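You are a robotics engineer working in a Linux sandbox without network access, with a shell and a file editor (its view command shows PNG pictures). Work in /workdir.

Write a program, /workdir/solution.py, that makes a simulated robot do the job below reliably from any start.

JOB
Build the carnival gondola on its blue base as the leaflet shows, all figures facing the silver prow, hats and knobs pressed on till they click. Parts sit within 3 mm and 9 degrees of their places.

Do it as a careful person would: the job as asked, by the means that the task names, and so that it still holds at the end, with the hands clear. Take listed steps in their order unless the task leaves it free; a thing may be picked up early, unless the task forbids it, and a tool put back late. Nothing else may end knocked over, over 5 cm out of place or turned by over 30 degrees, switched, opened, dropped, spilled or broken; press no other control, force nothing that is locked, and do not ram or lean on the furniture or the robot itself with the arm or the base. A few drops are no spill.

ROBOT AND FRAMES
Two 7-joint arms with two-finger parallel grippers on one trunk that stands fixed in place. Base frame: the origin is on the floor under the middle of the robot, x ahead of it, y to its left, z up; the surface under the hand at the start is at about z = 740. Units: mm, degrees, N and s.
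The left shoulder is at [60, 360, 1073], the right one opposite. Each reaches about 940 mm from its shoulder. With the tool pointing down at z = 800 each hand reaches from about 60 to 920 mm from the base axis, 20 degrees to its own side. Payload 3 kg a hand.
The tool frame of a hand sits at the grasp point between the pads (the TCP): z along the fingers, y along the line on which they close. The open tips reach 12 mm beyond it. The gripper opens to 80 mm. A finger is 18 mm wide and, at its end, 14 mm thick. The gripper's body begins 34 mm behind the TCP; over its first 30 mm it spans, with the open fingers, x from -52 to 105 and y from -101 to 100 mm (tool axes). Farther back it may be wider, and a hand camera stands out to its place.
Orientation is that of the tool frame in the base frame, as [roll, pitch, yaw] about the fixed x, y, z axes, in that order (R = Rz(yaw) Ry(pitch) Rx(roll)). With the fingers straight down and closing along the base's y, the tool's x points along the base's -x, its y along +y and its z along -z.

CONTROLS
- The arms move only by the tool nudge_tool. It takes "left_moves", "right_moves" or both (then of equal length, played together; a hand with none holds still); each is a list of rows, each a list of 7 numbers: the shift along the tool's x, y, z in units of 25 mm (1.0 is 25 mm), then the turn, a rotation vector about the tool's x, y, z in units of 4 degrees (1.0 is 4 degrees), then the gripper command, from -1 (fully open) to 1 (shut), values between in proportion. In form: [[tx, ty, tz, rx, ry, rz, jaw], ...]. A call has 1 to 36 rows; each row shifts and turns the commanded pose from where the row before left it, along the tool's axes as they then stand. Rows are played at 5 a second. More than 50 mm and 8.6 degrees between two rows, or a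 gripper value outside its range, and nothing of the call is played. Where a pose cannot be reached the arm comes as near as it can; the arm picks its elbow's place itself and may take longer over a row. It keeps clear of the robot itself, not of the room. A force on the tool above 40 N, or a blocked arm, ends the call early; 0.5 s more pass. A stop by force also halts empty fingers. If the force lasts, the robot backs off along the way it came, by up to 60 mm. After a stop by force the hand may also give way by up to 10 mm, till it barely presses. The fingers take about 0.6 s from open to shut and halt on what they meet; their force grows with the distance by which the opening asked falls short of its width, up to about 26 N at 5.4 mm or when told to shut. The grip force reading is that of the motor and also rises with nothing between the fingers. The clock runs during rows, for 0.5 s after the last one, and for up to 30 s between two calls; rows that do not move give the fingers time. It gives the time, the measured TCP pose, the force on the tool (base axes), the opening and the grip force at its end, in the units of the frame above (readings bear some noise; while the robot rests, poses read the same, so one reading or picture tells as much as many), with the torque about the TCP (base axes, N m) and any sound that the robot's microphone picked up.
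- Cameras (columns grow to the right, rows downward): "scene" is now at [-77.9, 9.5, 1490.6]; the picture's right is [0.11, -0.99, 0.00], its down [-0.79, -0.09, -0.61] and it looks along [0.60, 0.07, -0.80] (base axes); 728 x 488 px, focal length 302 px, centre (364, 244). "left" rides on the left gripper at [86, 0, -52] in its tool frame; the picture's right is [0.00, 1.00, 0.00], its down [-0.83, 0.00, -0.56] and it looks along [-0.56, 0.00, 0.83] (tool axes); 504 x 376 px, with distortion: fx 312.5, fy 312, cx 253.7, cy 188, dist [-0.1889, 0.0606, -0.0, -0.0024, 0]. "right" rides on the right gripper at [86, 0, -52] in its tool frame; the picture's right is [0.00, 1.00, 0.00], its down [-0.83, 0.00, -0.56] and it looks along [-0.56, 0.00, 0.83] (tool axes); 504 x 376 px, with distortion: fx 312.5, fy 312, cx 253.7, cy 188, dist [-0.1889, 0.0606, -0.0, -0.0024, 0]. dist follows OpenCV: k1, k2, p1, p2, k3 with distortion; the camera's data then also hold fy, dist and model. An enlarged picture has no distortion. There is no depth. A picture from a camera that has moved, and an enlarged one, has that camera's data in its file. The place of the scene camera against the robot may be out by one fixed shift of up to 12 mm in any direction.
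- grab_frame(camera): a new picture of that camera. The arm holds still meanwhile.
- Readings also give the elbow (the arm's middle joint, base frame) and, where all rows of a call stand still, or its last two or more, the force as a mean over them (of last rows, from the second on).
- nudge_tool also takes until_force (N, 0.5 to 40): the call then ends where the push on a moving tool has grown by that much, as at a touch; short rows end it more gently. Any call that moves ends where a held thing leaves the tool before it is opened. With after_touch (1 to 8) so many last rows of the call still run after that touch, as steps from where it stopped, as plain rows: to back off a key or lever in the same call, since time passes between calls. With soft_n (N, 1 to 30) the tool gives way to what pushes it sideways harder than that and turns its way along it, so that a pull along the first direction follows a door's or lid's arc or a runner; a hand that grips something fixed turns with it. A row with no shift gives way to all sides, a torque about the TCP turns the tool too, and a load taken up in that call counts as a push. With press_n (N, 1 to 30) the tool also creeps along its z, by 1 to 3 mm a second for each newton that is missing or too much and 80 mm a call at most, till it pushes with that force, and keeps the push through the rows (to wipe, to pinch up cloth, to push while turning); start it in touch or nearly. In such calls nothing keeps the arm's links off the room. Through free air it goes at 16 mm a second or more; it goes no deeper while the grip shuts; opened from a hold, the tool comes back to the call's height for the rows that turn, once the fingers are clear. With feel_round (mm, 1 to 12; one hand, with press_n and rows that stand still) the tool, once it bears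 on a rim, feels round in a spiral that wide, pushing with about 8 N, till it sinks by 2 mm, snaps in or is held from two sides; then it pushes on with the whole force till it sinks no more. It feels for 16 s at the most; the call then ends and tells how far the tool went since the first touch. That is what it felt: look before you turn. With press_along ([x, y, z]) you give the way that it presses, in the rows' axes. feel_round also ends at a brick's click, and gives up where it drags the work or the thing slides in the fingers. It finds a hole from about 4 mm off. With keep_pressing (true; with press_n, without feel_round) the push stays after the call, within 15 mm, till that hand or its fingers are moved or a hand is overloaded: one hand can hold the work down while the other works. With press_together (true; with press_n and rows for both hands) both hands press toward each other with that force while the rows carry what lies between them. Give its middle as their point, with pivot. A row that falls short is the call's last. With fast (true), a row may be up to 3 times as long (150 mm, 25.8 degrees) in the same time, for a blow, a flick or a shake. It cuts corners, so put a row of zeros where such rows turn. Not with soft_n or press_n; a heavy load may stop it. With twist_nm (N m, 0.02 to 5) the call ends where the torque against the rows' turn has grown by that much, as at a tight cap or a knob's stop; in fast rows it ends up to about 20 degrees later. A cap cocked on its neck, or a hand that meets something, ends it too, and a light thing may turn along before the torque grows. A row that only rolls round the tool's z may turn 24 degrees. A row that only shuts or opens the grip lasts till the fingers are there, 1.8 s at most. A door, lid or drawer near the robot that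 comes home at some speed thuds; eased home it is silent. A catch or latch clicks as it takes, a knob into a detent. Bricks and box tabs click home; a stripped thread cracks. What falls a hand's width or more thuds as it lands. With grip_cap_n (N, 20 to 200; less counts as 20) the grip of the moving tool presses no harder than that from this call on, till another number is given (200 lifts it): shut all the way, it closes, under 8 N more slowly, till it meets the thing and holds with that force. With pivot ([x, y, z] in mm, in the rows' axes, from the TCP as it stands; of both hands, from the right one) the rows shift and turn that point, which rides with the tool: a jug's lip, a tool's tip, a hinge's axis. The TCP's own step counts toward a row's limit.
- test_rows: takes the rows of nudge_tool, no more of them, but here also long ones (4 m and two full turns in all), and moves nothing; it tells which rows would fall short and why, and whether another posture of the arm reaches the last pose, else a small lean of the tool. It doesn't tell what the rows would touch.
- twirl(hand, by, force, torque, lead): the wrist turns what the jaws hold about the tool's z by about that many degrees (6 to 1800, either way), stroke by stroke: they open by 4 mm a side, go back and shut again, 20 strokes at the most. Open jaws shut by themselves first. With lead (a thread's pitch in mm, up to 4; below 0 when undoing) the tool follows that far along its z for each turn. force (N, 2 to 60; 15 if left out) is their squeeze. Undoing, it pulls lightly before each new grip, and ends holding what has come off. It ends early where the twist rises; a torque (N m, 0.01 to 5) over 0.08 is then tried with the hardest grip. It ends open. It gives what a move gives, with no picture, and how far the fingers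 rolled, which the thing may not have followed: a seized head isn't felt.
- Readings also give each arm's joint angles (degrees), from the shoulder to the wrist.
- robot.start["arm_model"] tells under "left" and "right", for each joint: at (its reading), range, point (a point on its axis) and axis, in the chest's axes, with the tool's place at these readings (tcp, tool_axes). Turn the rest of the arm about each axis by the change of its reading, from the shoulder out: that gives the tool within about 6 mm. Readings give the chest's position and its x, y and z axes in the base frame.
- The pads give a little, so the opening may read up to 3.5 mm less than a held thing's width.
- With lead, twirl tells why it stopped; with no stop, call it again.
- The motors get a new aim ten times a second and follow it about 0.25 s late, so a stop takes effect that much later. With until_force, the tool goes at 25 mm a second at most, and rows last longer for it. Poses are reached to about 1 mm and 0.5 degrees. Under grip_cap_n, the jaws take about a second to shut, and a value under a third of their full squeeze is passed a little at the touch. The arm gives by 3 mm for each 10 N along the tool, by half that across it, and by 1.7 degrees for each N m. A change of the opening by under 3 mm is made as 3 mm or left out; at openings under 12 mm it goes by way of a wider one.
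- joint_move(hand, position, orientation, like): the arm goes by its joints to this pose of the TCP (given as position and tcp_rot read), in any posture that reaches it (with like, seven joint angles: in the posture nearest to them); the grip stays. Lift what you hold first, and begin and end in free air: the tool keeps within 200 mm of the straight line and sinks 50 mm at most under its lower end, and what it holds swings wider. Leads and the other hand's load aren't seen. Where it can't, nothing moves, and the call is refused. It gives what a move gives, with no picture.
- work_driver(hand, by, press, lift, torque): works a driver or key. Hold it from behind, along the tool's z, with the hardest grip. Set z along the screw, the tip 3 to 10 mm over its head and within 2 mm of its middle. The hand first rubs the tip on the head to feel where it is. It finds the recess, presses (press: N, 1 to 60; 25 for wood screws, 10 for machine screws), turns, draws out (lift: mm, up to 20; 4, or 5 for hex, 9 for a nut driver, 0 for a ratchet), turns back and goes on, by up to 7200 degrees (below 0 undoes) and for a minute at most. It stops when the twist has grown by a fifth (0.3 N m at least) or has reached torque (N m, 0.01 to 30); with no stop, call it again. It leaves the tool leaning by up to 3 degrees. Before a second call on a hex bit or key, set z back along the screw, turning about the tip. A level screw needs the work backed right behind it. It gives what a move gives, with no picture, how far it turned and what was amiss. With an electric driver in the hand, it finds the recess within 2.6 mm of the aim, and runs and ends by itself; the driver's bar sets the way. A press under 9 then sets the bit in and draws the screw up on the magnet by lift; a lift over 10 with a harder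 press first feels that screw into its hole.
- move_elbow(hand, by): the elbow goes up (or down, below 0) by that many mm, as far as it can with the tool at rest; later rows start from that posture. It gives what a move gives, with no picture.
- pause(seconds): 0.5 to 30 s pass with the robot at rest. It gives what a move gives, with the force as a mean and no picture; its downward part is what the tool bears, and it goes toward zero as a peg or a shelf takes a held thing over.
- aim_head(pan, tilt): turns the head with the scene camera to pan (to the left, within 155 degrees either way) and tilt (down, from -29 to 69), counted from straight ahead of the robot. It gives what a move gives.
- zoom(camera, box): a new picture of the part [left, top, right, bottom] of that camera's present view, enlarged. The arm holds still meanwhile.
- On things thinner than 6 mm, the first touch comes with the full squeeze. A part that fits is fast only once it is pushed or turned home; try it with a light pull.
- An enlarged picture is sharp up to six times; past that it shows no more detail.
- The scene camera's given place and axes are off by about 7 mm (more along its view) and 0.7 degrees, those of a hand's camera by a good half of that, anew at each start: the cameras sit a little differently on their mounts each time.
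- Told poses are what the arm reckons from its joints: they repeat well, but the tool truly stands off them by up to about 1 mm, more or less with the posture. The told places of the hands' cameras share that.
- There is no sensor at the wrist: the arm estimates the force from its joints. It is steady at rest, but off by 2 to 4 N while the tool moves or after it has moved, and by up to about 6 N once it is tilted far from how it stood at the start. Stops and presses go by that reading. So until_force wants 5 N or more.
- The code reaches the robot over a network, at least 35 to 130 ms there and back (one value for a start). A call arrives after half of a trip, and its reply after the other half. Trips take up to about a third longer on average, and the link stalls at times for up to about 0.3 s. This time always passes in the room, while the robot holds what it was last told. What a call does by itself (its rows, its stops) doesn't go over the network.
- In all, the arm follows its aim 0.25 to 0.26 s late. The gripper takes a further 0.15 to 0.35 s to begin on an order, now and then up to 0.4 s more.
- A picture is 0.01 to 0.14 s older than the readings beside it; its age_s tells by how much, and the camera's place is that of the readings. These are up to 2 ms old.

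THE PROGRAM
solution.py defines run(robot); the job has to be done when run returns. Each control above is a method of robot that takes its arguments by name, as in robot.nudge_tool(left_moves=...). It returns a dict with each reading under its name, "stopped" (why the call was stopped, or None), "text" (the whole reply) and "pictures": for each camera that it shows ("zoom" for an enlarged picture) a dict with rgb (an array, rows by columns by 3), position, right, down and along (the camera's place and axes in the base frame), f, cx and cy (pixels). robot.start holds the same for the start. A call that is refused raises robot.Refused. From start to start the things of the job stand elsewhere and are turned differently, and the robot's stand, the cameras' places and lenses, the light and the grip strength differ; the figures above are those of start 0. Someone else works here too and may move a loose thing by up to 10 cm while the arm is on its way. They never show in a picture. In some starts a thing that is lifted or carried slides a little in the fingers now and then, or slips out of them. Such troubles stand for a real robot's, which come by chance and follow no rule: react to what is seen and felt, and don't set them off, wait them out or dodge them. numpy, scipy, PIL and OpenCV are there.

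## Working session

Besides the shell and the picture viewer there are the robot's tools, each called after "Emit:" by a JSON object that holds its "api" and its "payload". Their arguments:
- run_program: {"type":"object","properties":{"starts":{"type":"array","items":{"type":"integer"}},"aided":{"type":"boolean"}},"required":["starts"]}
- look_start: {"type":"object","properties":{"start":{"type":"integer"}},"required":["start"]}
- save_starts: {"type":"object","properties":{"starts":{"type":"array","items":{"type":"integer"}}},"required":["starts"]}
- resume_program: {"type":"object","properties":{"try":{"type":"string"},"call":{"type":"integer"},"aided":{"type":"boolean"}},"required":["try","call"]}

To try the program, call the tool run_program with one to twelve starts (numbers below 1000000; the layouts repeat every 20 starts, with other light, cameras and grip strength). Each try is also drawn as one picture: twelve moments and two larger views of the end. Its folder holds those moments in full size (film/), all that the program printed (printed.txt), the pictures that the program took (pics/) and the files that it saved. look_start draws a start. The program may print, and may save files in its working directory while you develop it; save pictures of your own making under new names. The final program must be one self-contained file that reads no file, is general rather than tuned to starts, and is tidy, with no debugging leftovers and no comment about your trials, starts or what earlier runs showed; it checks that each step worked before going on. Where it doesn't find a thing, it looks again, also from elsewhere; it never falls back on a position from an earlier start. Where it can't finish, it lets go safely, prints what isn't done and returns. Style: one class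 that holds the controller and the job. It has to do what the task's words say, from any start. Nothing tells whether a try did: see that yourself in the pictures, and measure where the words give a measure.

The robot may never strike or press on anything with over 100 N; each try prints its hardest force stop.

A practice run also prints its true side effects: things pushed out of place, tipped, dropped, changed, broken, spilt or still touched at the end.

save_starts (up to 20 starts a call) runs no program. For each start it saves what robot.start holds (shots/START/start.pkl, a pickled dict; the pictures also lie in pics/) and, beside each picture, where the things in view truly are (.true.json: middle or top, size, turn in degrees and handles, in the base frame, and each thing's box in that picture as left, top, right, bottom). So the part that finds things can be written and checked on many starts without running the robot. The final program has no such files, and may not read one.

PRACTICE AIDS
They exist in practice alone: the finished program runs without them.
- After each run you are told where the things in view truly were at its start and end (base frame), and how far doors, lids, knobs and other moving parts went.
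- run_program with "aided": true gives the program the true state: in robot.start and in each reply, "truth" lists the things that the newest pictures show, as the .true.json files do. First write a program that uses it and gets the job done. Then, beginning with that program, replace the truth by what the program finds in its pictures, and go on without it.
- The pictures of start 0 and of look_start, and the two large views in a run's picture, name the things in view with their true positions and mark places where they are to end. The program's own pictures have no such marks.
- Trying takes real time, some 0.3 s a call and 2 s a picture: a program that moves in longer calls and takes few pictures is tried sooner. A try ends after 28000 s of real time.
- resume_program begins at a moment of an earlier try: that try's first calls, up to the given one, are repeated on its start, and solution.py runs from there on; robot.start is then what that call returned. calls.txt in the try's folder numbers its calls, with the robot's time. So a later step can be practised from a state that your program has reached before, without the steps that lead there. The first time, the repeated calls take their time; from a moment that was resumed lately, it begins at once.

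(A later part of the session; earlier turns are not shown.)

```bash
cd /workdir && sed -n 481,992p src/6_job.py
```

```text
        """How awkward it is for an arm to come down to each pose of the tool and to lift from it.

        Infinite where it cannot, or has failed twice."""
        above, coming = postures(hand.arm, shift(z=30) @ tools)
        joints, awkward = postures(hand.arm, tools, above)
        _, lifted = postures(hand.arm, shift(z=85) @ tools, above)
        tries = np.array([repeats(hand, tool) for tool in tools])
        barred = np.isinf(coming + lifted) | (tries > 1) | (arm_sunk(reliefs[20], hand.arm, joints) > -12)
        return np.where(barred, np.inf, awkward + tries + [slant(tool) for tool in tools])

    def plan(self, part, goals, holds):
        """The best way for one hand to take a part to one of the goals with one of the holds, or None."""
        holds = [(tool, grip) for tool, grip in holds if handy(tool, 25) and handy(goals[0] @ inv(part.pose) @ tool, 12)]
        if not holds:
            return None
        outer, inner = self.reliefs(), self.reliefs(part)
        picks = [(effort + grip.cost + 3 * abs(tool[2, 1]), slant(goals[0] @ inv(part.pose) @ tool), hand, tool, grip)
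                 for hand in self.hands
                 for effort, (tool, grip) in zip(self.effort(hand, [tool for tool, _ in holds], outer), holds)]
        chosen = Record(cost=30)
        for cost, least, hand, tool, grip in sorted(picks, key=lambda pick: pick[0] + pick[1]):
            start = cost + least < chosen.cost - 0.15 and self.room(tool, grip, outer, inner)
            if not start or cost + least + start.cost > chosen.cost - 0.15:
                continue
            hold = inv(start.tool) @ part.pose
            tools = goals @ inv(hold)
            costs = cost + start.cost + self.effort(hand, tools, inner)
            for k in np.argsort(costs):
                end = costs[k] < chosen.cost - 0.1 and self.room(tools[k], grip, inner)
                if end and costs[k] + end.cost < chosen.cost:
                    chosen = Record(cost=costs[k] + end.cost, hand=hand, hold=hold, grip=grip,
                                    opening=start.opening, release=end.opening, goal=goals[k])
        return chosen if chosen.cost < 30 else None

    def plan_direct(self, part):
        return self.plan(part, self.goals(part), fitting_holds(part))

    def free_places(self, part):
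        """Places on the board with room round them, the roomiest first."""
        top = self.base.pose[2, 3] - 16
        heights = relief(self.things(part), 0, self.table)
        room = cv2.distanceTransform(np.uint8(heights < top + 1), cv2.DIST_L2, 3)
        places = apply(self.base.pose, grid(20, 340, 100, 0) + [0, -90, -16])
        worth = np.minimum(height_at(room, places) - part.mesh.radius, 110) - np.linalg.norm(places - [560, 0, top], axis=1) / 10
        chosen = []
        for place in places[np.argsort(-worth)]:
            if len(chosen) < 2 and all(np.linalg.norm(place - other) > 200 for other in chosen):
                chosen.append(place)
        return chosen

    def set_aside(self, part, pose):
        """Poses in which a part, tilted as in this pose, just touches the board at free places."""
        turned = frame(pose[:3, :3]) @ shift(*-part.mesh.middle)
        height = 0.7 - apply(turned, part.mesh.corners)[:, 2].min()
        return np.array([shift(*place + height * UP) @ turn(z=way) @ turned
                         for place in self.free_places(part) for way in range(0, 360, 30)])

    def plan_upright(self, part):
        """A way to stand a part on its foot at a free place."""
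        return part.name not in HOLDERS and self.plan(part, self.set_aside(part, np.eye(4)), fitting_holds(part))

    def plan_haul(self, part):
        """A way to lay a part at a free place, turned so that it can be gripped better."""
        options = []
        for pose in self.set_aside(part, part.pose):
            laid = Record(**{**vars(part), "pose": pose})
            onward = self.plan_direct(laid) or self.plan_upright(laid)
            if onward:
                options.append((onward.cost, pose[None]))
        holds = hauling_holds(part)
        plans = (self.plan(part, goals, holds) for _, goals in sorted(options, key=lambda option: option[0]))
        return next(filter(None, plans), None)

    def plan_clear(self, part):
        """A way to get a part away from what is round it."""
        return self.plan(part, self.set_aside(part, part.pose), hauling_holds(part, range(-60, 61, 10)))

    def approaches(self, hand, part, holds, outer, inner):
        """Plans for those of the holds on a part that a hand can take."""
        efforts = self.effort(hand, [tool for tool, _ in holds], outer) if holds else []
        for effort, (tool, grip) in zip(efforts, holds):
            room = effort < 4 and self.room(tool, grip, outer, inner)
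            if room:
                yield Record(cost=effort + grip.cost + room.cost, hand=hand, hold=inv(room.tool) @ part.pose, grip=grip,
                             opening=room.opening, release=room.opening, goal=part.pose)

    def meeting(self, lifting, seating, heights):
        """The easiest pose of a part before the base in which both hands can hold it, or None."""
        place = shift(self.base.pose[0, 3] - 90, 0, self.table + 200)
        poses = place @ ATTITUDES @ lifting.hold
        sides = [(poses @ inv(plan.hold))[:, 1:3, 2] * [np.sign(plan.hand.arm.points[0, 1]), 1] for plan in (lifting, seating)]
        poses = poses[np.all(np.hstack(sides) < 0.2, axis=1)]
        costs, joints = 0, []
        for plan in (lifting, seating):
            tools = poses @ inv(plan.hold)
            posture, awkward = postures(plan.hand.arm, tools)
            low = np.maximum(sunk(heights, tools, PALM_PROBES[::5]), arm_sunk(heights, plan.hand.arm, posture)) > -20
            costs += np.where(low, np.inf, awkward + postures(plan.hand.arm, tools @ shift(z=-APART), posture)[1])
            joints += [plan.hand.arm, posture]
        room = arm_gaps(*joints, with_hands=False)
        costs += np.where(room < 10, np.inf, 20 / room.clip(1))
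        return poses[costs.argmin()] if costs.min() < 8 else None

    def plan_handover(self, part):
        """A way to lift a part as it lies and to pass it to the other hand, which can then seat it."""
        outer, inner = self.reliefs(), self.reliefs(part)
        seated = [Record(**{**vars(part), "pose": goal}) for goal in self.goals(part)[::1 + part.symmetry // 5]]
        holds, pairs = hauling_holds(part), []
        for hand in self.hands:
            seatings = [plan for end in seated for plan in self.approaches(hand.other, end, fitting_holds(end), inner, inner)]
            pairs += itertools.product(self.approaches(hand, part, holds, outer, inner), seatings)
        options, heights = [], relief(self.things(part) + [self.surroundings], 20, self.table + 52)
        for lifting, seating in sorted(pairs, key=lambda pair: pair[0].cost + pair[1].cost):
            if len(options) < 25 and fingers_apart(lifting, seating):
                room = hands_gap(lifting, seating)
                options += [(lifting.cost + seating.cost + 15 / min(room, 16), lifting, seating)] * bool(room > 3)
        for _, lifting, seating in sorted(options, key=lambda option: option[0]):
            lifting.goal, lifting.onward = self.meeting(lifting, seating, heights), seating
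            if lifting.goal is not None:
                return lifting
        return None

    # handling

    def goals(self, part):
        return np.array(spins(part, part.parent.pose @ part.seat))

    def withdraw(self, hand, way, *legs):
        """Takes the hand one way, to distances from where it is, each with the mm for a row."""
        if not self.glide(hand, *((shift(*distance * way) @ hand.aim, mm) for distance, mm in legs)):
            raise RuntimeError(self.reading["stopped"])

    def grasp(self, part, plan, way, distance):
        """Brings the fingers round a part from a distance that way, and shuts them."""
        hand = plan.hand
        feel = 2.5 * (plan.grip.slack < 2)
        tool = shift(*-feel * way) @ part.pose @ inv(plan.hold)
        legs = (distance - 8, 4), (4 + feel, 4), (0, 1.2)
        if not self.glide(hand, *((shift(*left * way) @ tool, mm) for left, mm in legs), until_force=9):
            if gap(hand.aim, tool)[0] > 3 + feel:
                self.withdraw(hand, way, (distance, 4))
                raise RuntimeError(f"the fingers met something beside the {part.name}")
            self.withdraw(hand, way, (0.6, 1))
        opening = hand.jaw
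        self.set_jaw(hand, 0)
        print("   grip", self.width(hand), plan.grip.width, pv(inv(tool) @ self.tool(hand)))  #D
        pushed_aside = abs((inv(tool) @ self.tool(hand))[1, 3]) > 3
        if pushed_aside or not 0.55 * plan.grip.width < self.width(hand) < plan.grip.width + 2.5:
            self.set_jaw(hand, opening)
            self.withdraw(hand, way, (distance, 4))
            raise RuntimeError(f"the fingers missed the {part.name}")
        hand.load, hand.hold, part.clicked = part, inv(self.tool(hand)) @ part.pose, False

    def pick(self, part, plan):
        hand, tool = plan.hand, part.pose @ inv(plan.hold)
        height = max(apply(part.pose, part.mesh.corners)[:, 2].max() + 22 - tool[2, 3], 30)
        part.measured = False
        hand.tried.append(tool)
        self.set_jaw(hand, plan.opening)
        self.travel(hand, shift(z=height) @ tool)
        view, guess = self.picture(hand, around(part, 5)), body_at(part, part.pose)
        fit([view, *part.views], [(guess, leeway([2, 2, 0.4], 2))], [([old], STAND) for old in part.views],
            reaches=np.geomspace(2.5, 0.25, 8))
        print("   pregrasp", round(likeness([view], part, guess.pose), 2), middle_of(guess) - middle_of(part))  #D
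        SHOW([view], [guess], "pre")  #D
        if likeness([view], part, guess.pose) < FAINTLY:
            raise RuntimeError(f"the {part.name} is not where it was")
        part.pose = nearest_spin(part, guess.pose, part.pose)
        self.grasp(part, plan, UP, height)
        self.withdraw(hand, UP, (18, 3), (height + 10, 10))

    def hand_over(self, part, lifting):
        """Passes a held part to the other hand and seats it with that."""
        giver, taker, seating = lifting.hand, lifting.hand.other, lifting.onward
        tool = lifting.goal @ inv(seating.hold)
        self.park(taker)
        self.set_jaw(taker, seating.grip.width + SPARE)
        self.travel(giver, lifting.goal @ inv(giver.hold))
        self.travel(taker, tool @ shift(z=-APART))
        try:
            self.glide(taker, (tool @ shift(z=-70), 12), (tool @ shift(z=-40), 5))
            if self.size_up([giver, taker], part, 9) < FAINTLY:
                raise RuntimeError(f"the {part.name} does not sit in the fingers as it should")
            giver.hold = inv(self.tool(giver)) @ inv(taker.drift) @ part.pose
            part.pose = self.tool(giver) @ giver.hold
            self.grasp(part, seating, -(part.pose @ inv(seating.hold))[:3, 2], 40)
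            self.release(giver, lifting.grip.width + SPARE, -giver.aim[:3, 2])
            self.withdraw(giver, -giver.aim[:3, 2], (APART - 30, 15))
        finally:
            self.withdraw(taker, -taker.aim[:3, 2], (60 if taker.load else APART - 40, 12))
        self.park(giver)
        self.insert(part, seating)

    def watch(self, hand, part, goal):
        """Takes the other hand to where it sees a held part and its seat from another side. Returns the eyes."""
        mouth = apply(goal, part.depth * UP)
        foot = part.mesh.skin[part.mesh.skin[:, 2] < 30][:30]
        points = np.vstack([apply(shift(z=part.depth + 8) @ goal, foot), apply(part.pose, foot), mouth + circle(6, 2)])

        def drawback(eye):
            aside = (1 - (unit((eye - mouth)[:2]) @ hand.aim[:2, 1]) ** 2) ** 2
            return (5 * self.blocked(eye, points) + 3 * aside + 8 * max(0, 0.4 - broadside(part, eye))
                    + np.linalg.norm(eye - mouth) / 250)

        try:
            return [hand, self.take_stand([hand.other], mouth + 10 * UP, (16, 23, 31, 40), (240, 310, 380, 450), drawback)]
        except (RuntimeError, self.robot.Refused) as trouble:
            print("   no observer", trouble)  #D
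            if not hand.load:
                raise
            return [hand]

    def size_up(self, eyes, part, slack, *parents):
        """Measures a part between the first hand's fingers, and its parent in the same pictures. Returns its likeness."""
        hand, tool, before = eyes[0], self.tool(eyes[0]), part.pose
        fingers = self.gripper(hand)[:2]
        joint = np.vstack([apply(part.pose, circle(14, part.depth)),
                           *(apply(parent.pose @ part.seat, circle(14, part.depth - 12)) for parent in parents)])
        whole = np.r_[joint, around(part, 6 + part.mesh.radius / 8), apply(tool, oblong(24, self.width(hand) + 30, 0))]
        regions = [whole, joint] if parents and 27 < part.mesh.radius < 100 else [whole]
        shots = [[self.picture(eye, region, 1.0 if eye is hand else 1.5) for region in regions] for eye in eyes]
        views, stands = sum(shots, []), [(group, leeway(1.5, 0.15)) for group in shots[1:]]
        if stands:
            fit(shots[1], [], stands, lambda view: [*fingers, *parents], np.geomspace(3, 0.8, 4))
        wide, density = [group[0] for group in shots], 1.5 * density_for(part)
        poses = [tool @ turn(y=swing) @ inv(tool) @ before for swing in np.linspace(-3, 3, 13) * slack]
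        ranked = seek(wide, part, poses, grid(1 / density, slack, 2, slack) @ tool[:3, :3].T, density)
        _, pose = best(fitted(wide, part, ranked, 2) + fitted(wide, part, [(0, before)], 1))
        part.pose = nearest_spin(part, pose, before)
        loose = [(part, leeway(2, 3))] + [(parent, leeway(2, 3 if part.clicks else [0.25, 0.25, 0.6])) for parent in parents]
        fit(views, loose, stands, lambda view: fingers, np.geomspace(2.5, 0.2, 9))
        eyes[-1].drift = views[-1].camera @ inv(self.camera(eyes[-1]))
        if hand.load:
            hand.hold = inv(tool) @ part.pose
        print("   size_up %.2f" % likeness(wide, part, part.pose), np.array([[edge_match(v, b) for v in views] for b in (part, *parents)]).ravel(), "moved", pv(inv(before) @ part.pose), "drift", apply(eyes[-1].drift, tool[:3, 3]) - tool[:3, 3],  #D
              *(x for parent in parents for x in ("rel", pv(inv(nearest_spin(part, parent.pose @ part.seat, part.pose)) @ part.pose), "par", pv(inv(part.parent.pose @ part.seat) @ parent.pose @ part.seat))))  #D
        SHOW(views, [part, *parents] + fingers, "%.2f" % likeness(wide, part, part.pose))  #D
        if stands and any(max(edge_match(view, parent) for view in views) < 0.35 for parent in parents):
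            part.parent.done, part.parent.measured = part.parent is self.base, False
            raise RuntimeError(f"the {part.parent.name} is not where it was")
        return likeness(wide, part, part.pose)

    def insert(self, part, plan):
        """Lowers a held part onto its seat under both cameras, lets go, and looks whether it sits there."""
        hand, parent = plan.hand, body_at(part.parent, part.parent.pose)

        def above(height):
            goal = nearest_spin(part, parent.pose @ part.seat, plan.goal)
            return goal @ shift(z=height) @ inv(hand.hold)

        def left():
            return (inv(parent.pose @ part.seat) @ part.pose)[2, 3]

        self.travel(hand, above(part.depth + 20))
        for _ in range(4):
            eyes = self.watch(hand, part, plan.goal)
            if self.size_up(eyes, part, 9, parent) < FAINTLY:
                raise RuntimeError(f"the {part.name} does not sit in the fingers as it should")
            self.glide(hand, (above(part.depth + 14), 3), (above(part.depth + 7), 2), until_force=10)
            self.size_up(eyes, part, 4, parent)
            parent.pose = BIAS(_) @ parent.pose  #D
            self.glide(hand, (above(part.depth + 3), 1), (above(-0.5), 1), until_force=9)
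            print("   in", round(left(), 2), pv(inv(above(0)) @ self.tool(hand)), self.reading[hand.name + "_wrist_force"])  #D
            if left() < 3.2:
                break
            self.glide(hand, (above(part.depth + 16), 3))
            parent.pose = part.parent.pose
        else:
            raise RuntimeError(f"the {part.name} does not go in")
        self.release(hand, plan.release, UP)
        part.pose = nearest_spin(part, parent.pose @ part.seat, part.pose)
        part.seated = self.size_up(eyes, part, 4, parent) > FAIRLY and is_seated(part, parent)
        print("   DONE" if part.seated else "   NOT DONE", part.name, "%.2f %.1f" % offset_from(part, part.pose, parent.pose @ part.seat), "t", self.reading["t"])  #D

    def press(self, part):
        """Presses on top of a part with a fingertip, harder each time, till it clicks."""
        top, reliefs = apply(part.pose, part.mesh.corners[:, 2].max() * UP), self.reliefs(part, part.parent)
        tools = [shift(*top) @ turn(z=way) @ DOWN @ shift(0, -5.5, -12) for way in range(0, 360, 15)]
        cramp = (8 + sunk(reliefs[7], tools, np.r_[PALM_PROBES, finger_probes(0)])).clip(0)
        options = [(-cost - sum(gap(hand.aim, tool)) / 100, hand, tool)
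                   for hand in self.hands for cost, tool in zip(cramp + self.effort(hand, tools, reliefs), tools)]
        _, hand, tool = best(options)
        part.measured = False
        self.travel(hand, shift(z=18) @ tool)
        self.set_jaw(hand, 0)
        self.glide(hand, (shift(z=4) @ tool, 3), (shift(z=-0.5) @ tool, 1), until_force=8)
        print("   touch", hand.name, pv(inv(tool) @ self.tool(hand)), self.reading[hand.name + "_wrist_force"])  #D
        for force in (12, 19, 25, 30):
            x, y, z = (inv(self.tool(hand)) @ tool)[:3, 3]
            if not part.clicked and z > -4:
                self.note(self.robot.nudge_tool(**{hand.name + "_moves": [[x / 125, y / 125, 0, 0, 0, 0, 1]] * 5}, press_n=force))
                print("   press", force, part.clicked, pv(inv(tool) @ self.tool(hand)), self.reading[hand.name + "_wrist_force"])  #D
        hand.aim = self.tool(hand)
        self.withdraw(hand, UP, (4, 1), (28, 6))

    def release(self, hand, opening, way):
        hand.load = None
        self.set_jaw(hand, opening)
        self.withdraw(hand, way, (10, 2.5), (28, 6))

    def set_down(self, part, plan):
        hand, tool = plan.hand, plan.goal @ inv(plan.hand.hold)
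        self.travel(hand, shift(z=25) @ tool)
        self.glide(hand, (shift(z=6) @ tool, 3), (shift(z=-2) @ tool, 1), until_force=6)
        self.release(hand, plan.release, UP)
        part.measured = False

    def let_go(self, hand):
        """Sets down what the hand holds at a free place."""
        part = hand.load
        if part:
            reliefs, goals = self.reliefs(), np.vstack([self.set_aside(part, pose) for pose in (part.pose, DOWN @ hand.hold)])
            opening = min(round(self.width(hand)) + SPARE, 80)
            rises = (4 + sunk(reliefs[7], goals @ inv(hand.hold), np.r_[PALM_PROBES, finger_probes(opening)])).clip(0)
            goals[:, 2, 3] += rises
            costs = self.effort(hand, goals @ inv(hand.hold), reliefs) + rises / 5
            self.set_down(part, Record(hand=hand, goal=goals[costs.argmin()], release=opening))

    def choose(self, part):
        """The plan and the action for the next move of a part. It may change roles with one that is just like it."""
        twins = [other for other in self.parts
                 if np.array_equal(other.mesh.corners, part.mesh.corners) and np.array_equal(other.mesh.paints, part.mesh.paints)
                 and other.measured and not other.done]
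        for planner, action in ((self.plan_direct, self.insert), (self.plan_upright, self.set_down),
                                (self.plan_haul, self.set_down), (self.plan_handover, self.hand_over),
                                (self.plan_clear, self.set_down)):
            for twin in twins:
                part.pose, part.views, twin.pose, twin.views = twin.pose, twin.views, part.pose, part.views
                plan = planner(part)
                if plan:
                    print("PLAN", part.name, planner.__name__[5:], plan.hand.name, round(plan.cost, 2), plan.opening, plan.release, "tilts",  #D
                          [round(angle((pose @ inv(plan.hold))[:3, 2], -UP)) for pose in (part.pose, plan.goal)], "call", self.robot.n)  #D
                    return plan, action
        part.measured = False
        raise RuntimeError(f"there is no way to grip the {part.name}")

    def add(self, part):
        """Takes a part to its seat, or to where it can be gripped for that."""
        for hand in self.hands:
            self.let_go(hand)
        self.current = part
        self.locate([part])
        self.place_riders(part)
        part.seated = is_seated(part, part.parent)
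        if not part.seated:
            plan, action = self.choose(part)
            self.pick(part, plan)
            action(part, plan)
        if part.seated and part.clicks and not part.clicked:
            self.press(part)
        part.done = part.seated and (part.clicked or not part.clicks)

    def side_views(self, points, enlarged):
        """Views of points on the base from over its two near corners."""
        middle = apply(self.base.pose, [0, 20, 65])
        for side in (-1, 1):
            sight = self.base.pose[:3, :3] @ [0.45 * side, -1, 1]
            hand = self.take_stand(self.hands, middle, (35, 45, 55), (360,), lambda eye: angle(eye - middle, sight) / 5)
            yield self.picture(hand, points, enlarged)

    def check_base(self):
        """Looks whether the base has been pushed. If so, all that stands on its board has gone along."""
        for hand in self.hands:
            self.let_go(hand)
        before, pose = self.base.pose, self.measure_base(list(self.side_views(around(self.base, 20), 1.0)))
        pose[2, 3] = before[2, 3]
        if np.any(np.greater(gap(before, pose), (2.5, 0.8))):
            carried = [part for part in self.parts
                       if part.pose is not None and height_at(self.ground(part), middle_of(part)) > self.table + 5]
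            self.set_base(pose)
            for part in carried:
                part.pose, part.measured = self.base.pose @ inv(before) @ part.pose, False
            print("   BASE MOVED", gap(before, pose))  #D

    def review(self):
        """Looks the gondola over from two sides. A part that is not to be seen on it no longer counts as done."""
        views = list(self.side_views(apply(self.base.pose, np.r_[oblong(320, 110, 0), oblong(320, 110, 115)]), 2.5))
        for part in reversed(self.parts):
            if part.done and not any(other.done for other in self.parts if other.parent is part):
                scores = [fitted([view], part, seek([view], part, [part.pose], grid(1, 4, 4, 1), density_for(part)), 1)[0][0]
                          for view in views]
                print("   review", part.name, np.array(scores))  #D
                part.done, part.measured = max(scores) > FAIRLY, False
        SHOW(views, [part for part in self.parts if part.done] + [self.base])  #D

    def attempt(self, step, *arguments):
        """Takes a step and tells whether it went without trouble."""
        try:
            step(*arguments)
        except (RuntimeError, self.robot.Refused) as trouble:
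            print("Trouble:", trouble)
            return False
        return True

    def add_all(self):
        """Adds the parts in their order, with several tries for each, and goes back to any that has come off."""
        tries = dict.fromkeys([part.name for part in self.parts], 8)
        while True:
            due = [part for part in self.parts if part.parent.done and not part.done and part.searches < 3 and tries[part.name]]
            if not due:
                break
            if due[0] is not self.current:
                for hand in self.hands:
                    hand.tried = []
            tries[due[0].name] -= 1
            if not self.attempt(self.add, due[0]):
                self.attempt(self.check_base)
        self.current = None
        for hand in self.hands:
            self.attempt(self.let_go, hand)

    def build(self):
        for _ in range(3):
            if not self.base.done:
                self.attempt(self.get_ready)
        if self.base.done:
            self.attempt(self.locate, self.parts)
            self.add_all()
            self.attempt(self.review)
            self.add_all()
        for hand in self.hands:
            self.attempt(self.park, hand)
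        missing = [part.name for part in self.parts if not part.done]
        print("Not in place: " + ", ".join(missing) if missing else "The gondola is built.")


def is_seated(part, parent):
    """Whether a part is on its seat. Hats and knobs may sway a little with what they sit on."""
    mouth = shift(z=part.depth)
    found, wanted = part.pose @ mouth, nearest_spin(part, parent.pose @ part.seat, part.pose) @ mouth
    sway, lean = (7, 9) if part.clicks else (2.7, 6)
    return np.linalg.norm((found - wanted)[:3, 3] / [sway, sway, 2.7]) < 1 and gap(found, wanted)[1] < lean


def repeats(hand, tool):
    """How often a hand has been in about this pose for the present part. A retry should differ."""
    return sum(np.all(np.less(gap(tool, earlier), (25, 20))) for earlier in hand.tried)


def handy(tool, roll):
    """Whether a tool points down well enough and closes level to within so many degrees."""
    return tool[2, 2] < -np.cos(np.radians(68)) and abs(tool[2, 1]) < np.sin(np.radians(roll))


def slant(tool):
    return (angle(tool[:3, 2], -UP) / 40) ** 2


def fitting_holds(part):
    """Poses of the tool, each with its grip, with which a part can be put on its seat."""
    up = part.pose[2, :3]
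    level = np.degrees(np.arctan2(up[1], up[0])) * (abs(up[2]) < 0.996)
    return [(part.pose @ shift(*grip.point) @ turn(z=way) @ DOWN @ turn(y=lean) @ shift(z=-2.6), grip)
            for grip in part.grips for way in grip.ways or level + np.arange(0, 360, 15)
            for lean in np.arange(-grip.lean, grip.lean + 1, 7.5)]


def hauling_holds(part, leans=(0, -20, 20, -40, 40)):
    """Poses of the tool, each with its grip, that take a part from above however it lies; if need be, over a flat brim."""
    cloud, weight = apply(part.pose, probes(part.mesh, 1.5)), apply(part.pose, part.mesh.skin.mean(0))
    return pinches(part, cloud, weight, leans) or pinches(part, cloud[cloud[:, 2] > cloud[:, 2].min() + 2], weight, leans)


def pinches(part, cloud, weight, leans):
    """Holds on the widest places of a cloud of points, near its weight."""
    holds = []
    for way in range(0, 180, 10):
        axes = shift(*weight) @ turn(z=way)
        points = apply(inv(axes), cloud)
        for x in grid(6, min(0.7 * part.mesh.radius, 50), 0, 0)[:, 0]:
            between = points[np.abs(points[:, 0] - x) < 8]
            if len(between) < 20:
                continue
            (_, low, bottom), (_, high, top) = between.min(0), between.max(0)
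            one, other = (between[np.abs(between[:, 1] - y) < 0.6][:, ::2] for y in (low, high))
            skew = np.linalg.norm(one[:, None] - other, axis=2).min() / (high - low)
            tip = max(min(one[:, 1].mean(), other[:, 1].mean()) - 9, bottom + 1, top - 38)
            slack = min(one[:, 1].max(), other[:, 1].max()) - 2 - tip
            askance = max(abs(one[:, 0].mean() - x), abs(other[:, 0].mean() - x))
            pointed = 10 / (2 + min(np.ptp(one[:, 0]), np.ptp(other[:, 0])))
            if skew < 0.5 and slack > 0:
                pinch = grip(None, round(high - low), None, 0, slack, 8 * skew + abs(x) / 30 + askance / 6 + pointed)
                holds += [(axes @ shift(x, (low + high) / 2, tip) @ turn(z=flip) @ on_tips(lean), pinch)
                          for flip in (0, 180) for lean in leans]
    return holds


@functools.lru_cache
def on_tips(lean):
    """The pose of a leaning tool whose fingertips stand at the origin."""
    tool = DOWN @ turn(y=lean)
    corners = apply(tool, FINGER.corners)
    lowest = corners[:, 2].min()
    return shift(-corners[corners[:, 2] < lowest + 2, 0].mean(), 0, -lowest) @ tool


def nearest_spin(part, pose, other):
    """Of the poses in which a part looks the same, the one that is least turned from another."""
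    between = pose[:3, :3].T @ other[:3, :3]
    way = np.degrees(np.arctan2(between[1, 0] - between[0, 1], between[0, 0] + between[1, 1]))
    step = 360 / part.symmetry
    return pose @ turn(z=way if part.symmetry == ROUND else step * round(way / step))


# Ways to open the fingers round a part: the cost, the spare width, and the room left round fingers and palm.
OPENINGS = (0, 20, 7, 12), (0.3, 13, 4, 12), (0.8, 26, 2, 7), (1, 8, 2, 4), (2.5, 4, 1, 4)
APART = 150
BASE_ON_BOARD = mesh(base_shell() + board_shell(), 20)


def run(robot):
    GondolaBuilder(robot).build()
```

```bash
cd /workdir && cat dev/ed.py; cp solution.py /tmp/before.py; for f in src/*.py; do awk -v f=$f 'length>120 && !/#D$/ {print f":"NR": "$0}' $f; done
```

```text
class F:
    """with F('src/x.py') as f: f.cut(a,b,new); f.rep(a,b)"""
    def __init__(s,p): s.p='/workdir/'+p; s.s=open(s.p).read()
    def __enter__(s): return s
    def __exit__(s,e,*a):
        if e is None: open(s.p,'w').write(s.s)
    def cut(s,a,b,new):
        assert s.s.count(a)==1,(a,s.s.count(a)); i=s.s.index(a); k=s.s.index(b,i+1) if b else len(s.s); s.s=s.s[:i]+new+s.s[k:]
    def rep(s,a,b,n=1):
        assert s.s.count(a)==n,(a,s.s.count(a)); s.s=s.s.replace(a,b)
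src/2_models.py:94:             + lathe([(6.8, 27), (6.8, 28.3), (6.5, 28.3), (6.5, 40.2), (7.45, 40.2), (7.45, 41.8), (1.3, 47.6)], "gold"))
src/3_vision.py:170:     depths = [np.zeros(6)] * len(loose) + [np.r_[10 * unit(centre - group[0].camera[:3, 3]), 0, 0, 0] for group, _ in stands]
src/3b_search.py:137:     matches = [(0.01 + paint_share(colours[None, names == paint], paint)) ** np.mean(names == paint) for paint in set(names)]
src/3b_search.py:204:         if len(kept) < count and all(np.any(np.greater(offset_from(part, pose, other), (5, degrees))) for other in kept):
src/3b_search.py:258:     return fitted(views, part, seek(views, part, poses, grid(0.6 / fine, *[0.7 / fine] * 3), 2 * fine), 3) if poses else []
src/3b_search.py:340:     poses = [pose for side in resting_sides(part) for pose in resting_poses(part, place, side) if telling(views, part, pose)]
src/4_arm.py:80:     """A way between two poses whose steps keep to a level if they can: their poses and postures, and all postures passed."""
src/4_arm.py:169:     x, y = (np.clip((points[..., k] - (RELIEF_CORNER[k] - 0.5)).astype(np.int32), 0, RELIEF_SIZE[k] - 1) for k in (0, 1))
src/4_arm.py:215:     return min(tree.query(cloud(leaving, (0, SPARE), (0, 10, 25)), distance_upper_bound=16)[0].min() for tree, leaving in trees)
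src/6_job.py:40:         return [Record(name=(hand.name, k), mesh=shape, pose=self.tool(hand) @ pose) for k, (shape, pose) in enumerate(shapes)]
src/6_job.py:102:         """The lowest clear way across to a place over the goal: its poses, their postures and how it crowds the other arm."""
src/6_job.py:104:         heights = relief(self.things() + [self.surroundings] * (self.surroundings.pose is not None), 20, self.table + 52)
src/6_job.py:114:                 ends = np.array([shift(z=np.clip(level - pose[2, 3], 0, limit)) @ pose for pose, limit in zip((start, goal), limits)])
src/6_job.py:116:                 short = 18 + max(sunk(heights, forward(arm, passed)[0], points).max(), arm_sunk(heights, arm, passed).max())
src/6_job.py:119:                     return Record(poses=poses, joints=joints, goal=goal, crowded=max(min(room[0] - 5, 10) - room.min(), 0))
src/6_job.py:127:             self.reading = self.robot.joint_move(hand=hand.name, position=pose[:3, 3].tolist(), orientation=angles.tolist(),
src/6_job.py:213:         poses = np.array([shift(*target) @ turn(z=way) @ DOWN @ turn(y=rise - 48) @ shift(*-apply(sight, [0, 0, distance]))
src/6_job.py:220:         costs += np.where(room < 25, np.inf if hand.other.load else 1.0, 0) + 0.1 * np.abs(joints - self.joints(hand)).max(1)
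src/6_job.py:285:         self.base.pose = self.board.pose = self.surroundings.pose = shift(*pose[:3, 3]) @ turn(z=np.degrees(np.arctan2(pose[1, 0], pose[0, 0])))
src/6_job.py:292:             self.travel(hand, shift(*self.base.pose[:3, 3] + [x, side * y, 260]) @ turn(z=-90 * side) @ DOWN @ turn(y=30))
src/6_job.py:306:         fit(views, [(guess, leeway(5, [0.02, 0.02, 1]))], [([view], STAND) for view in views], reaches=np.geomspace(6, 1, 10))
src/6_job.py:324:         view = self.picture(self.head, apply(self.base.pose, [(x, y, z) for x in (-350, 350) for y, z in ((120, -27), (420, 260))]))
src/6_job.py:326:         _, self.leaflet.pose = seek([view], self.leaflet, poses, grid(3, 200, 100, 0) @ self.base.pose[:3, :3].T, 0.25)[0]
src/6_job.py:337:         others = self.things(self.base, self.board, *hulls) + [body for hand in self.hands for body in self.gripper(hand)]
src/6_job.py:376:         return hidden(eye, points, self.things(*left_out) + [body for hand in loaded for body in self.gripper(hand)]).mean()
src/6_job.py:380:         others = [other for other in self.parts if (other.measured or other.done) and other.mesh.radius >= part.mesh.radius
src/6_job.py:493:         holds = [(tool, grip) for tool, grip in holds if handy(tool, 25) and handy(goals[0] @ inv(part.pose) @ tool, 12)]
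src/6_job.py:524:         worth = np.minimum(height_at(room, places) - part.mesh.radius, 110) - np.linalg.norm(places - [560, 0, top], axis=1) / 10
src/6_job.py:571:         sides = [(poses @ inv(plan.hold))[:, 1:3, 2] * [np.sign(plan.hand.arm.points[0, 1]), 1] for plan in (lifting, seating)]
src/6_job.py:590:             seatings = [plan for end in seated for plan in self.approaches(hand.other, end, fitting_holds(end), inner, inner)]
src/6_job.py:686:             return [hand, self.take_stand([hand.other], mouth + 10 * UP, (16, 23, 31, 40), (240, 310, 380, 450), drawback)]
src/6_job.py:694:         """Measures a part between the first hand's fingers, and its parent in the same pictures. Returns its likeness."""
src/6_job.py:710:         loose = [(part, leeway(2, 3))] + [(parent, leeway(2, 3 if part.clicks else [0.25, 0.25, 0.6])) for parent in parents]
src/6_job.py:771:                 self.note(self.robot.nudge_tool(**{hand.name + "_moves": [[x / 125, y / 125, 0, 0, 0, 0, 1]] * 5}, press_n=force))
src/6_job.py:792:             reliefs, goals = self.reliefs(), np.vstack([self.set_aside(part, pose) for pose in (part.pose, DOWN @ hand.hold)])
src/6_job.py:802:                  if np.array_equal(other.mesh.corners, part.mesh.corners) and np.array_equal(other.mesh.paints, part.mesh.paints)
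src/6_job.py:860:                 scores = [fitted([view], part, seek([view], part, [part.pose], grid(1, 4, 4, 1), density_for(part)), 1)[0][0]
src/6_job.py:879:             due = [part for part in self.parts if part.parent.done and not part.done and part.searches < 3 and tries[part.name]]
src/6_job.py:939:     """Poses of the tool, each with its grip, that take a part from above however it lies; if need be, over a flat brim."""
src/6_job.py:941:     return pinches(part, cloud, weight, leans) or pinches(part, cloud[cloud[:, 2] > cloud[:, 2].min() + 2], weight, leans)
```

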